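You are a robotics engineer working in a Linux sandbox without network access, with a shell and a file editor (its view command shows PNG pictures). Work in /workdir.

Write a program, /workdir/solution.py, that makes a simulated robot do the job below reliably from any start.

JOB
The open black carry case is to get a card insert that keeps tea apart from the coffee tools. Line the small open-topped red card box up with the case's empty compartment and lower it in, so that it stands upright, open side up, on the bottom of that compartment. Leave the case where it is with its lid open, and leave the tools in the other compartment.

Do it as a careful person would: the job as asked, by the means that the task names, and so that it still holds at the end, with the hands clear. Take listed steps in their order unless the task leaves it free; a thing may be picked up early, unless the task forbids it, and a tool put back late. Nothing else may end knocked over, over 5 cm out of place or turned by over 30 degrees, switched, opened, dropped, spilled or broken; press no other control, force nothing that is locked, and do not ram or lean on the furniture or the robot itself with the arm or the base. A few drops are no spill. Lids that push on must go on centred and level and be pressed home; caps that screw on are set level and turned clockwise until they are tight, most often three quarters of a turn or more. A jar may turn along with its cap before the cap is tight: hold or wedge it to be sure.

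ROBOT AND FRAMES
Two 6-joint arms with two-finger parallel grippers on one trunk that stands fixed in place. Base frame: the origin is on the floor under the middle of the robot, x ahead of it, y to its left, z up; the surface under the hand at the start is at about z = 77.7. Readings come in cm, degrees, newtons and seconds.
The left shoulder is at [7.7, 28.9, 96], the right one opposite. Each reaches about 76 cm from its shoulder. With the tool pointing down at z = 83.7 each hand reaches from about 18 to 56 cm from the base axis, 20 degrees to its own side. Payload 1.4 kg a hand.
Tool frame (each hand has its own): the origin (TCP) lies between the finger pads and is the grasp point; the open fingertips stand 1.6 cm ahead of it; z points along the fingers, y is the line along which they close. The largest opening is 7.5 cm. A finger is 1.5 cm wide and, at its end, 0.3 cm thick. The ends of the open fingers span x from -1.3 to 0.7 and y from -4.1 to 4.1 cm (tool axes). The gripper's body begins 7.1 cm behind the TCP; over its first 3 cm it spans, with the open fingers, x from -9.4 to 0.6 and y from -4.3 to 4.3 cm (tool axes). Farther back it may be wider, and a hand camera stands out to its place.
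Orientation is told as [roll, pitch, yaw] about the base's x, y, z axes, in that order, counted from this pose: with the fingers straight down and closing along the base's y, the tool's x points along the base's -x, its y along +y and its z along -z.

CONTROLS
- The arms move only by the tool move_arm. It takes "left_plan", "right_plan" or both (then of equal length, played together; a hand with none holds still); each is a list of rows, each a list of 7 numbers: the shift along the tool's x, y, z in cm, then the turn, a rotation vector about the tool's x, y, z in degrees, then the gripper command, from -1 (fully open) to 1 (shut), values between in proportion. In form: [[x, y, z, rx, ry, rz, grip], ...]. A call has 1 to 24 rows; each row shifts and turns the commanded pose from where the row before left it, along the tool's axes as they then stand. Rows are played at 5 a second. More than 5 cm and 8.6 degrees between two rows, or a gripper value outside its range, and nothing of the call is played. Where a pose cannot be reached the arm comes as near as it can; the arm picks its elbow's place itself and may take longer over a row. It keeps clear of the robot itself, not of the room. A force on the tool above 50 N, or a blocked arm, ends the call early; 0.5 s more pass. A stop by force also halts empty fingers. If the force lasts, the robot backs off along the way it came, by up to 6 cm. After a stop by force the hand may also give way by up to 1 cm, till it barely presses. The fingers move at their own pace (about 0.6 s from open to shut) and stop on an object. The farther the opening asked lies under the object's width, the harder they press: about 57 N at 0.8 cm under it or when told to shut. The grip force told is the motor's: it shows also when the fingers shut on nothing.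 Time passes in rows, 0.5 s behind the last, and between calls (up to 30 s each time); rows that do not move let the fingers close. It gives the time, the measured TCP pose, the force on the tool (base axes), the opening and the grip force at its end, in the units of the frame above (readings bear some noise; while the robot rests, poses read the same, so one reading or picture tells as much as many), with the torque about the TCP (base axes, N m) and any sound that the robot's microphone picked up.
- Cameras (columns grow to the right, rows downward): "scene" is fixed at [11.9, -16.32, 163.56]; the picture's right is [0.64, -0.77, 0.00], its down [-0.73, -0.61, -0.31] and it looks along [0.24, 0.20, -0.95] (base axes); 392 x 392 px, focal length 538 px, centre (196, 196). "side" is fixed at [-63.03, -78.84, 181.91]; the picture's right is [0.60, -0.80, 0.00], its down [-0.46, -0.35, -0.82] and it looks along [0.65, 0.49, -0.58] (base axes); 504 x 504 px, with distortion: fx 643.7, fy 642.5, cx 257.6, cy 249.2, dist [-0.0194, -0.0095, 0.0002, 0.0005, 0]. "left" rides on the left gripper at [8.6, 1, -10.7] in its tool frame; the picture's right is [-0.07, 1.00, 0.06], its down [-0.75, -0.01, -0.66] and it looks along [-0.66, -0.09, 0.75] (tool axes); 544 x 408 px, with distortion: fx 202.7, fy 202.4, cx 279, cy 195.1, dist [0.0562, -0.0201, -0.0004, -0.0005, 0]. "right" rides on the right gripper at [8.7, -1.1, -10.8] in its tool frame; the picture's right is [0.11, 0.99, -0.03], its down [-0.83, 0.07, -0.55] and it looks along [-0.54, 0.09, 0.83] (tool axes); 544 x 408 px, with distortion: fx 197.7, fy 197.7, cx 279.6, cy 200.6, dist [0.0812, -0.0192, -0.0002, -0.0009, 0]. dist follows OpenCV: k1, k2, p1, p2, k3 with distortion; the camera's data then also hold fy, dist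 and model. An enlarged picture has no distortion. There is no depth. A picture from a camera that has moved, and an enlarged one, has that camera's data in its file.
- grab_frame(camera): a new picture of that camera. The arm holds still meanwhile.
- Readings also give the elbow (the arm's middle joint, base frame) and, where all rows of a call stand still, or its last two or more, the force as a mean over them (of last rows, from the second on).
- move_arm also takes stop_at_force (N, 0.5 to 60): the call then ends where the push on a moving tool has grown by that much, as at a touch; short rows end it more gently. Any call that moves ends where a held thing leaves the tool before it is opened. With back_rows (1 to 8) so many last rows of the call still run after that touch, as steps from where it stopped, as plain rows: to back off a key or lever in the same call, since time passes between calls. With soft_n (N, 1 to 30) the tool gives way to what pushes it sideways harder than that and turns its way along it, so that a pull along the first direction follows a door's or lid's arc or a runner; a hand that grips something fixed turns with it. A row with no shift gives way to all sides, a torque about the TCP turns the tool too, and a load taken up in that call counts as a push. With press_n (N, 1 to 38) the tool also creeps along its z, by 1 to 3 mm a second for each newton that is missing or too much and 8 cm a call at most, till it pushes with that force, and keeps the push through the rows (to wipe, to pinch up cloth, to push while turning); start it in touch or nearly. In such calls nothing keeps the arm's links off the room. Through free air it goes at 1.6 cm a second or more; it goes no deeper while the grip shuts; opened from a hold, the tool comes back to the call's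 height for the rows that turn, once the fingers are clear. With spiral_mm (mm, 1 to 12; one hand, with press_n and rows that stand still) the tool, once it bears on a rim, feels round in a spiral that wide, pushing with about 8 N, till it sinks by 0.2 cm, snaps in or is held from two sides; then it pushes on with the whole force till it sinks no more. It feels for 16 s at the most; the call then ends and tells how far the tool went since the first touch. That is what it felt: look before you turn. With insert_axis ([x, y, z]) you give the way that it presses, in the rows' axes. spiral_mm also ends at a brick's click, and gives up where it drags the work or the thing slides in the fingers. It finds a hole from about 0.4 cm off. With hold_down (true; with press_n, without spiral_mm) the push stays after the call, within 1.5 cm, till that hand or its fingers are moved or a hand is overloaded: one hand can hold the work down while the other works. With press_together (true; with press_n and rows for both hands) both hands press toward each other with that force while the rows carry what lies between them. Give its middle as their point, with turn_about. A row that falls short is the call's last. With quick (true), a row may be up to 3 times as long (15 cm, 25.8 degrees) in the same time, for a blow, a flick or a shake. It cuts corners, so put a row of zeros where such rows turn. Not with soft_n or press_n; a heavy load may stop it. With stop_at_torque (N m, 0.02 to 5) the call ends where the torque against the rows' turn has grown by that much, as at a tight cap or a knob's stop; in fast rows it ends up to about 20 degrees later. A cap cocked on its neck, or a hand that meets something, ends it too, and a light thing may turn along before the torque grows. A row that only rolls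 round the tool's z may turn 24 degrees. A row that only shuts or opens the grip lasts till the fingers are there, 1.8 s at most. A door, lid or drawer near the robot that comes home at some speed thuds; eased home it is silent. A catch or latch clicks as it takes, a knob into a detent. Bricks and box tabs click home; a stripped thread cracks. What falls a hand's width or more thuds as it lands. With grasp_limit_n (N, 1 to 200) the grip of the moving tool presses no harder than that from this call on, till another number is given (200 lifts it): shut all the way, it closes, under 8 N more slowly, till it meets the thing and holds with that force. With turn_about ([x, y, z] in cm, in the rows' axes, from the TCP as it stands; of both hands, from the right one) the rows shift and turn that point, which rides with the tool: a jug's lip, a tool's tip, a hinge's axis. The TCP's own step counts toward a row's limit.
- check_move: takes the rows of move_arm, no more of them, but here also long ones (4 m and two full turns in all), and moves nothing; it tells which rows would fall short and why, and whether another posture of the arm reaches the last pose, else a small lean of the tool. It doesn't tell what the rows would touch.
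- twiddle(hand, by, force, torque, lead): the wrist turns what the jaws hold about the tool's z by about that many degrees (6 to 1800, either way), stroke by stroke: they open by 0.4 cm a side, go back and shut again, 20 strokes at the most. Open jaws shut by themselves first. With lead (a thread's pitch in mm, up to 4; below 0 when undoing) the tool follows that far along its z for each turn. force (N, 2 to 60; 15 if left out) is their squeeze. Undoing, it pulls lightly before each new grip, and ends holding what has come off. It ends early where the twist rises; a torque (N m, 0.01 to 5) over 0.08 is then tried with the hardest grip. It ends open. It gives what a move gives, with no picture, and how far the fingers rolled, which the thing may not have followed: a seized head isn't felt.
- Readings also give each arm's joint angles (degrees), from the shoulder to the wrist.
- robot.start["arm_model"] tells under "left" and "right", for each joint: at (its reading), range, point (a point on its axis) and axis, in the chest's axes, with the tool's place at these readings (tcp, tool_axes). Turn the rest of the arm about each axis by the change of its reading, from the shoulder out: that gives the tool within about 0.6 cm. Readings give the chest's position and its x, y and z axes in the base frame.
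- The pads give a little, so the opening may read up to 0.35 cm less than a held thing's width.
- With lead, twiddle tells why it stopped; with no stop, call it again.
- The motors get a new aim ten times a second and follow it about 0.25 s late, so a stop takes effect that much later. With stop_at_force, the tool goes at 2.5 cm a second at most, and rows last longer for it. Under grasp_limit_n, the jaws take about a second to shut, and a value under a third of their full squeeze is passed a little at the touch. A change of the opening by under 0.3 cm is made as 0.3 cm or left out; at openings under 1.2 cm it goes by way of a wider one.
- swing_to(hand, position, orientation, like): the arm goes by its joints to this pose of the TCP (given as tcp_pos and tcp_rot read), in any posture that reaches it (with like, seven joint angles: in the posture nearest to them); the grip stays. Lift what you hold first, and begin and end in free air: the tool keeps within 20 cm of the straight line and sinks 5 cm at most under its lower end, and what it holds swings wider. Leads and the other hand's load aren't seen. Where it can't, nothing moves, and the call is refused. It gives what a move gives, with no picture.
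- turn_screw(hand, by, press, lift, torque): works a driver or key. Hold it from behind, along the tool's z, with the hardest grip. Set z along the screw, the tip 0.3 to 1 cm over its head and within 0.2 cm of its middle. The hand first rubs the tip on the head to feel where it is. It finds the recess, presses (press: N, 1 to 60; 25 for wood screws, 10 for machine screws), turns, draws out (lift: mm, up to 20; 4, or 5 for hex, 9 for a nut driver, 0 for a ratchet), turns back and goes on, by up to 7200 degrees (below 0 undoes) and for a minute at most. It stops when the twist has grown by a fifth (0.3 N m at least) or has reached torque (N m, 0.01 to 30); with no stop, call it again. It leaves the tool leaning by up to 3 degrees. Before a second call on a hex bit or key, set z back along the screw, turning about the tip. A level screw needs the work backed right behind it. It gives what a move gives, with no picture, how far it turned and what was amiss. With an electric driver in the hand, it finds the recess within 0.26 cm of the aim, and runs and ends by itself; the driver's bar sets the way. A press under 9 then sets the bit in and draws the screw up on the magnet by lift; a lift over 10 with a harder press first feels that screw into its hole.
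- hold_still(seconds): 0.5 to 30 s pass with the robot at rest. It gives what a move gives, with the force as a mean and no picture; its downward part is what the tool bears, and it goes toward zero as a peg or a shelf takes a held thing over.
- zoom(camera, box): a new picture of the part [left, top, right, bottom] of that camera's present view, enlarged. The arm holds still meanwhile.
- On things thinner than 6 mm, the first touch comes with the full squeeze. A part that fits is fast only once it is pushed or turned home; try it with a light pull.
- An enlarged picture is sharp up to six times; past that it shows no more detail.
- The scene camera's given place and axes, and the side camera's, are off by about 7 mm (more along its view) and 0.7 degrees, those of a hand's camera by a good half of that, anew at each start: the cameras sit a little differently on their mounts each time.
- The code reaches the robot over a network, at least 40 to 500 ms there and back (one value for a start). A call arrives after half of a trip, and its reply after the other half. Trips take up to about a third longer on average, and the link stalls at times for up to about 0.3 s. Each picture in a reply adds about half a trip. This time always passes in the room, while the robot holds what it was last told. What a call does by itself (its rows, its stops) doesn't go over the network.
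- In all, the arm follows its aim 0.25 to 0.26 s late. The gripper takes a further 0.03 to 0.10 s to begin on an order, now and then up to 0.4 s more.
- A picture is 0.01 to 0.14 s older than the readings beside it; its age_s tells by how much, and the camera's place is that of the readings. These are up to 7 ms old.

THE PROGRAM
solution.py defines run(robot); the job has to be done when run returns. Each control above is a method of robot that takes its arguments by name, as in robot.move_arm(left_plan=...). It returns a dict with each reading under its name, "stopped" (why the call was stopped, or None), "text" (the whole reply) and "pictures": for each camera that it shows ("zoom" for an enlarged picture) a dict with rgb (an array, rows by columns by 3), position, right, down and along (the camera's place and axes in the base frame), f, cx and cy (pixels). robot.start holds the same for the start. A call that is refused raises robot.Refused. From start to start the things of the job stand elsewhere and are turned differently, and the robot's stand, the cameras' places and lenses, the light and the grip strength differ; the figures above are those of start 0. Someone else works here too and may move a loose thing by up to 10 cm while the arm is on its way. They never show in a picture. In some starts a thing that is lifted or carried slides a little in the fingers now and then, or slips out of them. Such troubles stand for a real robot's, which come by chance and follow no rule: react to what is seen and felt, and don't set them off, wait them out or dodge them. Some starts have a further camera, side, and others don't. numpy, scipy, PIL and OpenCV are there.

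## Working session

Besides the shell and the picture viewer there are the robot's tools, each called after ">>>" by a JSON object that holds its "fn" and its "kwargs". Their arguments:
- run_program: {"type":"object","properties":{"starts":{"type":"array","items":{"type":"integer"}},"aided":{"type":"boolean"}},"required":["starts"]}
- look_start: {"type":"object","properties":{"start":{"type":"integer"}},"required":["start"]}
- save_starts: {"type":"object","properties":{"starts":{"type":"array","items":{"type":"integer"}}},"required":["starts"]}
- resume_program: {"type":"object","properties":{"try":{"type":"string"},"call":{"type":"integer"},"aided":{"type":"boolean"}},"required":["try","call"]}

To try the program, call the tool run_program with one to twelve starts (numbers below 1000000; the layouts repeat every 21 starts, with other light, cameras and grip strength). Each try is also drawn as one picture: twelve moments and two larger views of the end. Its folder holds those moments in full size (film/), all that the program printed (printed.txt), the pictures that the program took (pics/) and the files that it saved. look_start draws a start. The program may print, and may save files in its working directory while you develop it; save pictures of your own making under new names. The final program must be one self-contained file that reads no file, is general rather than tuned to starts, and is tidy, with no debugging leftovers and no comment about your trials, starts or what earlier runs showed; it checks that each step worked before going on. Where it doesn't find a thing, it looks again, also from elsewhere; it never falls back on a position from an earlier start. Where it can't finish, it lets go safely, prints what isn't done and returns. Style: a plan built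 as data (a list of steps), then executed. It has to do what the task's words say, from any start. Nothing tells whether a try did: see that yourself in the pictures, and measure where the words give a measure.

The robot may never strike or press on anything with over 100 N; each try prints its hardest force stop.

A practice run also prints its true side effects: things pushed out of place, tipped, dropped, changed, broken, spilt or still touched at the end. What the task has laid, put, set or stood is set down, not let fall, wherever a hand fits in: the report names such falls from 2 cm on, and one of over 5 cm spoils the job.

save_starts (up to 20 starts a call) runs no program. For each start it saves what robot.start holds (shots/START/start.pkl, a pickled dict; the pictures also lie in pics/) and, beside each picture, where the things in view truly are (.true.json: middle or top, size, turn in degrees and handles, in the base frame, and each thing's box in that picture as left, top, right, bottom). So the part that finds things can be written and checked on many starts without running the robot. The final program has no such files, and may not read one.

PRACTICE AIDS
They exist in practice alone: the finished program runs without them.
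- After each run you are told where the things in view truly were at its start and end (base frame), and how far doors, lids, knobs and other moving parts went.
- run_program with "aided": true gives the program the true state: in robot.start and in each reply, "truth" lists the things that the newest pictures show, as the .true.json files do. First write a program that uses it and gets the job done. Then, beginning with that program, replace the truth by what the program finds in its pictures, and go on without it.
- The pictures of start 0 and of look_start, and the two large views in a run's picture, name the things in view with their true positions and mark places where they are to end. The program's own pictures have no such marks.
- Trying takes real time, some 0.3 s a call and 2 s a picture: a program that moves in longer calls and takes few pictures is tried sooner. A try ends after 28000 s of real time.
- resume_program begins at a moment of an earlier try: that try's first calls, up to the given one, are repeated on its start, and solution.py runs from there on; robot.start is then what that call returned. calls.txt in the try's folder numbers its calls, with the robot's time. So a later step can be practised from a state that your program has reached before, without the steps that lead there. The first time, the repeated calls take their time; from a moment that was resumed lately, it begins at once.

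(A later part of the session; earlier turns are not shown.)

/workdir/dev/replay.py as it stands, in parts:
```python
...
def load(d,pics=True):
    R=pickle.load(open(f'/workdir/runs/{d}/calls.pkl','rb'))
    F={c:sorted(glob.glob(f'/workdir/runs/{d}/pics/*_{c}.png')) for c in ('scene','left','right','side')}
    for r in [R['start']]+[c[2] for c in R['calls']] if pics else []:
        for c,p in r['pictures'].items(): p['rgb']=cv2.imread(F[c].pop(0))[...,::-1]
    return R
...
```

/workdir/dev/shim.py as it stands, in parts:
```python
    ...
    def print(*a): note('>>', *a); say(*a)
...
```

View /workdir/dev/s407.png

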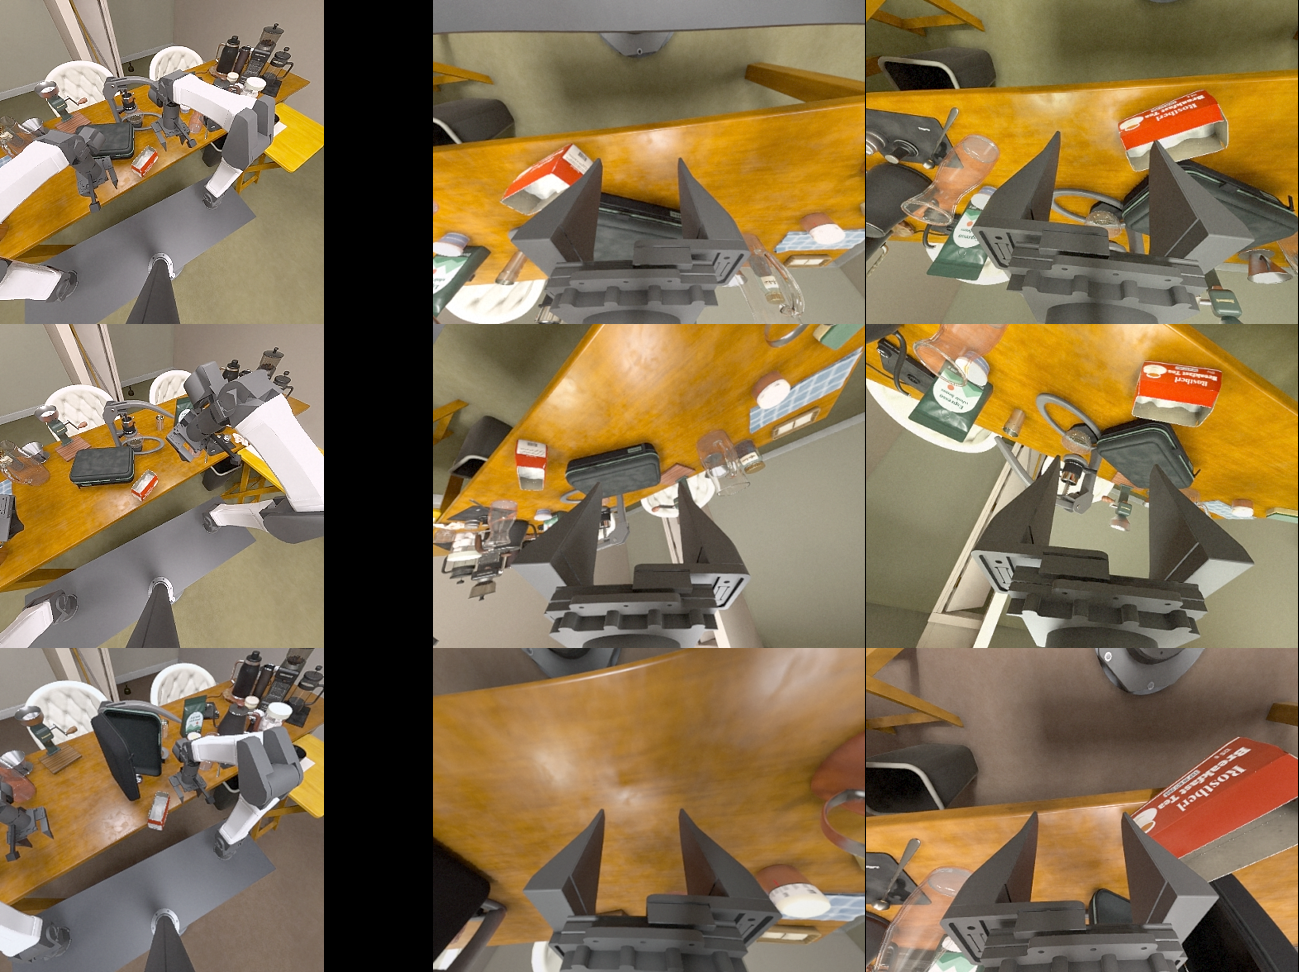

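```bash
cd /workdir
cat > dev/l8.py <<'E'
import glob,json,os,pickle
for d in sorted(glob.glob('/workdir/shots/*'),key=lambda s:int(s.split('/')[-1])):
    k=int(d.split('/')[-1])
    if k%21!=8: continue
    T={}
    for f in glob.glob(d+'/**/*.true.json',recursive=True):
        j=json.load(open(f)); j=j if isinstance(j,list) else j.get('things',j)
        for t in j: T[t['name']]=t
    s=pickle.load(open(d+'/start.pkl','rb'))
    c=T.get('carry case',{}); l=T.get('case lid',{}); b=T.get('tea box',{})
    print(k,'case',c.get('centre'),c.get('yaw'),c.get('tilt'),'lid',l.get('centre'),'box',b.get('centre'),'L',s['left_tcp_pos'])
E
python dev/l8.py
```

```text
8 case [46.2, 16.0, 70.8] 88.0 0 lid [31.3, 16.4, 82.0] box [45.3, -14.6, 72.0] L [35.6, 17.16, 93.37]
29 case [46.2, 16.0, 70.8] 88.0 0 lid [31.3, 16.4, 82.0] box [45.3, -14.6, 72.0] L [34.38, 19.18, 96.88]
1016 case [46.2, 16.0, 70.8] 88.0 0 lid [31.3, 16.4, 82.0] box [45.3, -14.6, 72.0] L [36.28, 15.77, 93.85]
1037 case [46.2, 16.0, 70.8] 88.0 0 lid [31.3, 16.4, 82.0] box [45.3, -14.6, 72.0] L [37.7, 18.93, 90.42]
1058 case [59.7, 9.0, 82.5] -108.0 0 lid [59.7, 9.0, 88.5] box [36.6, -15.5, 84.0] L [26.5, 6.24, 97.61]
1079 case [46.2, 16.0, 70.8] 88.0 0 lid [31.3, 16.4, 82.0] box [45.3, -14.6, 72.0] L [35.97, 15.73, 87.87]
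1100 case [46.2, 16.0, 70.8] 88.0 0 lid [31.3, 16.4, 82.0] box [45.3, -14.6, 72.0] L [30.31, 14.2, 96.65]
1121 case [46.2, 16.0, 70.8] 88.0 0 lid [31.3, 16.4, 82.0] box [45.3, -14.6, 72.0] L [34.96, 18.45, 91.29]
1142 case [43.1, -28.8, 93.1] -28.0 51 lid [51.8, -9.3, 89.0] box [31.6, -17.5, 83.3] L [39.65, 30.18, 88.66]
1163 case [46.2, 16.0, 70.8] 88.0 0 lid [31.3, 16.4, 82.0] box [45.3, -14.6, 72.0] L [40.87, 25.39, 90.13]
1184 case [55.5, -8.1, 96.4] -75.0 90 lid [63.9, -19.6, 96.4] box [35.3, -15.8, 84.0] L [39.68, 29.86, 88.49]
1205 case [46.2, 16.0, 70.8] 88.0 0 lid [31.3, 16.4, 82.0] box [45.3, -14.6, 72.0] L [38.37, 26.07, 90.45]
```

```bash
cd /workdir && python - <<'E'
import cv2,glob,numpy as np
ts=[]
for d in sorted(glob.glob('runs/035_start*')):
    i=cv2.imread(sorted(glob.glob(d+'/pics/*_scene.png'))[-1]); i=cv2.resize(np.uint8(255*(i/255)**0.7),(300,300),interpolation=cv2.INTER_AREA)
    cv2.putText(i,d[-3:],(4,18),0,0.6,(0,0,0),4); cv2.putText(i,d[-3:],(4,18),0,0.6,(0,255,255),1); ts.append(i)
cv2.imwrite('dev/ends_035.png',np.vstack([np.hstack(ts[i:i+4]) for i in range(0,12,4)]))
E
cmp solution.py runs/035_start411/solution.py && cmp solution.py runs/033_start311/solution.py && echo "same file as tried"
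echo shifted: $(grep -l "box is not where it was" runs/03[345]_start*/printed.txt | wc -l)
echo slipped out: $(grep -c "left the tool" runs/03[345]_start*/printed.txt | grep -v ":0")
echo slid: $(grep -l "has slid" runs/03[345]_start*/printed.txt)
grep -n "truth\|open(\|pickle\|shim" solution.py; grep -n "^import\|^from" solution.py
```

```text
same file as tried
shifted: 9
slipped out: runs/033_start320/printed.txt:1 runs/034_start326/printed.txt:1 runs/034_start330/printed.txt:1 runs/035_start400/printed.txt:2 runs/035_start403/printed.txt:4
slid: runs/034_start326/printed.txt runs/035_start400/printed.txt
7:from copy import copy
8:from dataclasses import dataclass
9:from itertools import product
10:from typing import NamedTuple
12:import cv2
13:import numpy as np
14:from scipy import ndimage, optimize
15:from scipy.spatial import ConvexHull
16:from scipy.spatial.transform import Rotation
```

View /workdir/dev/ends_035.png

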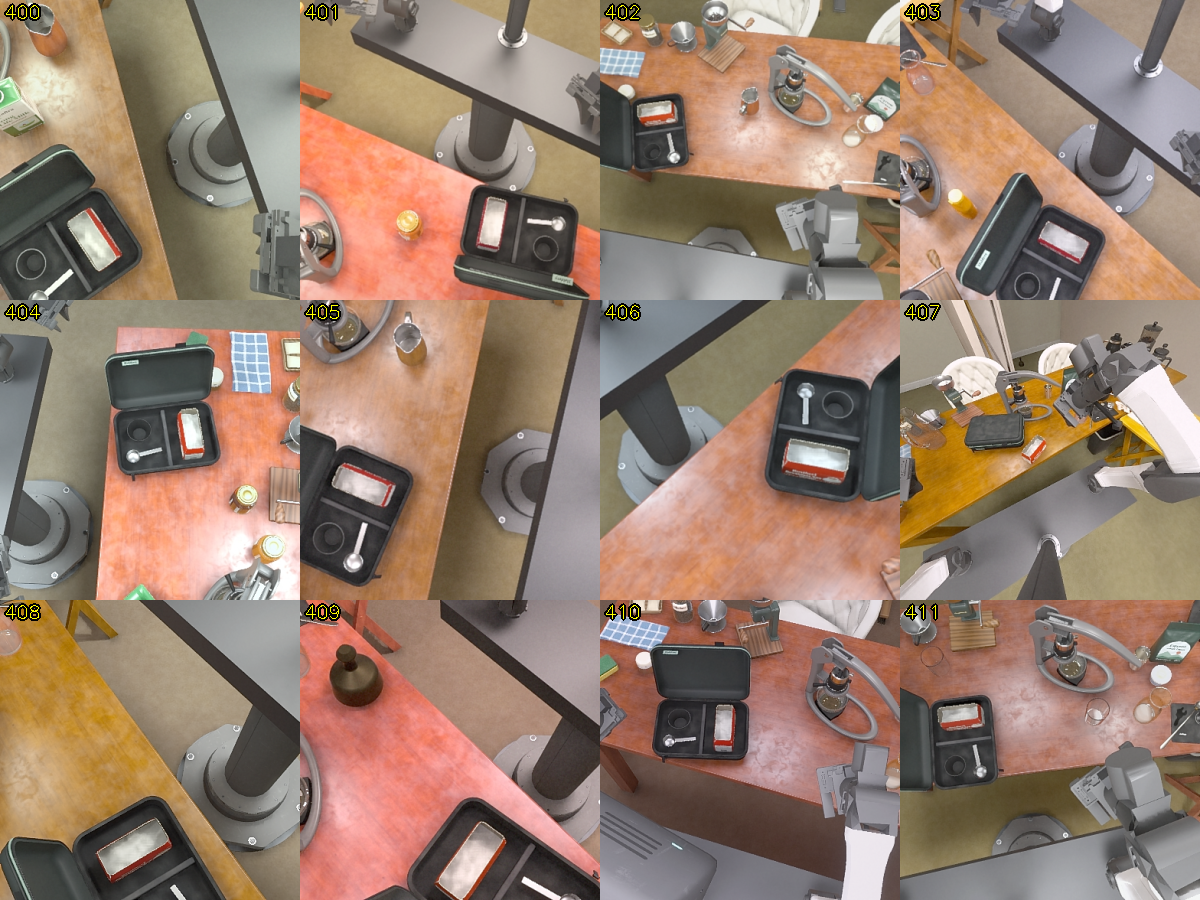

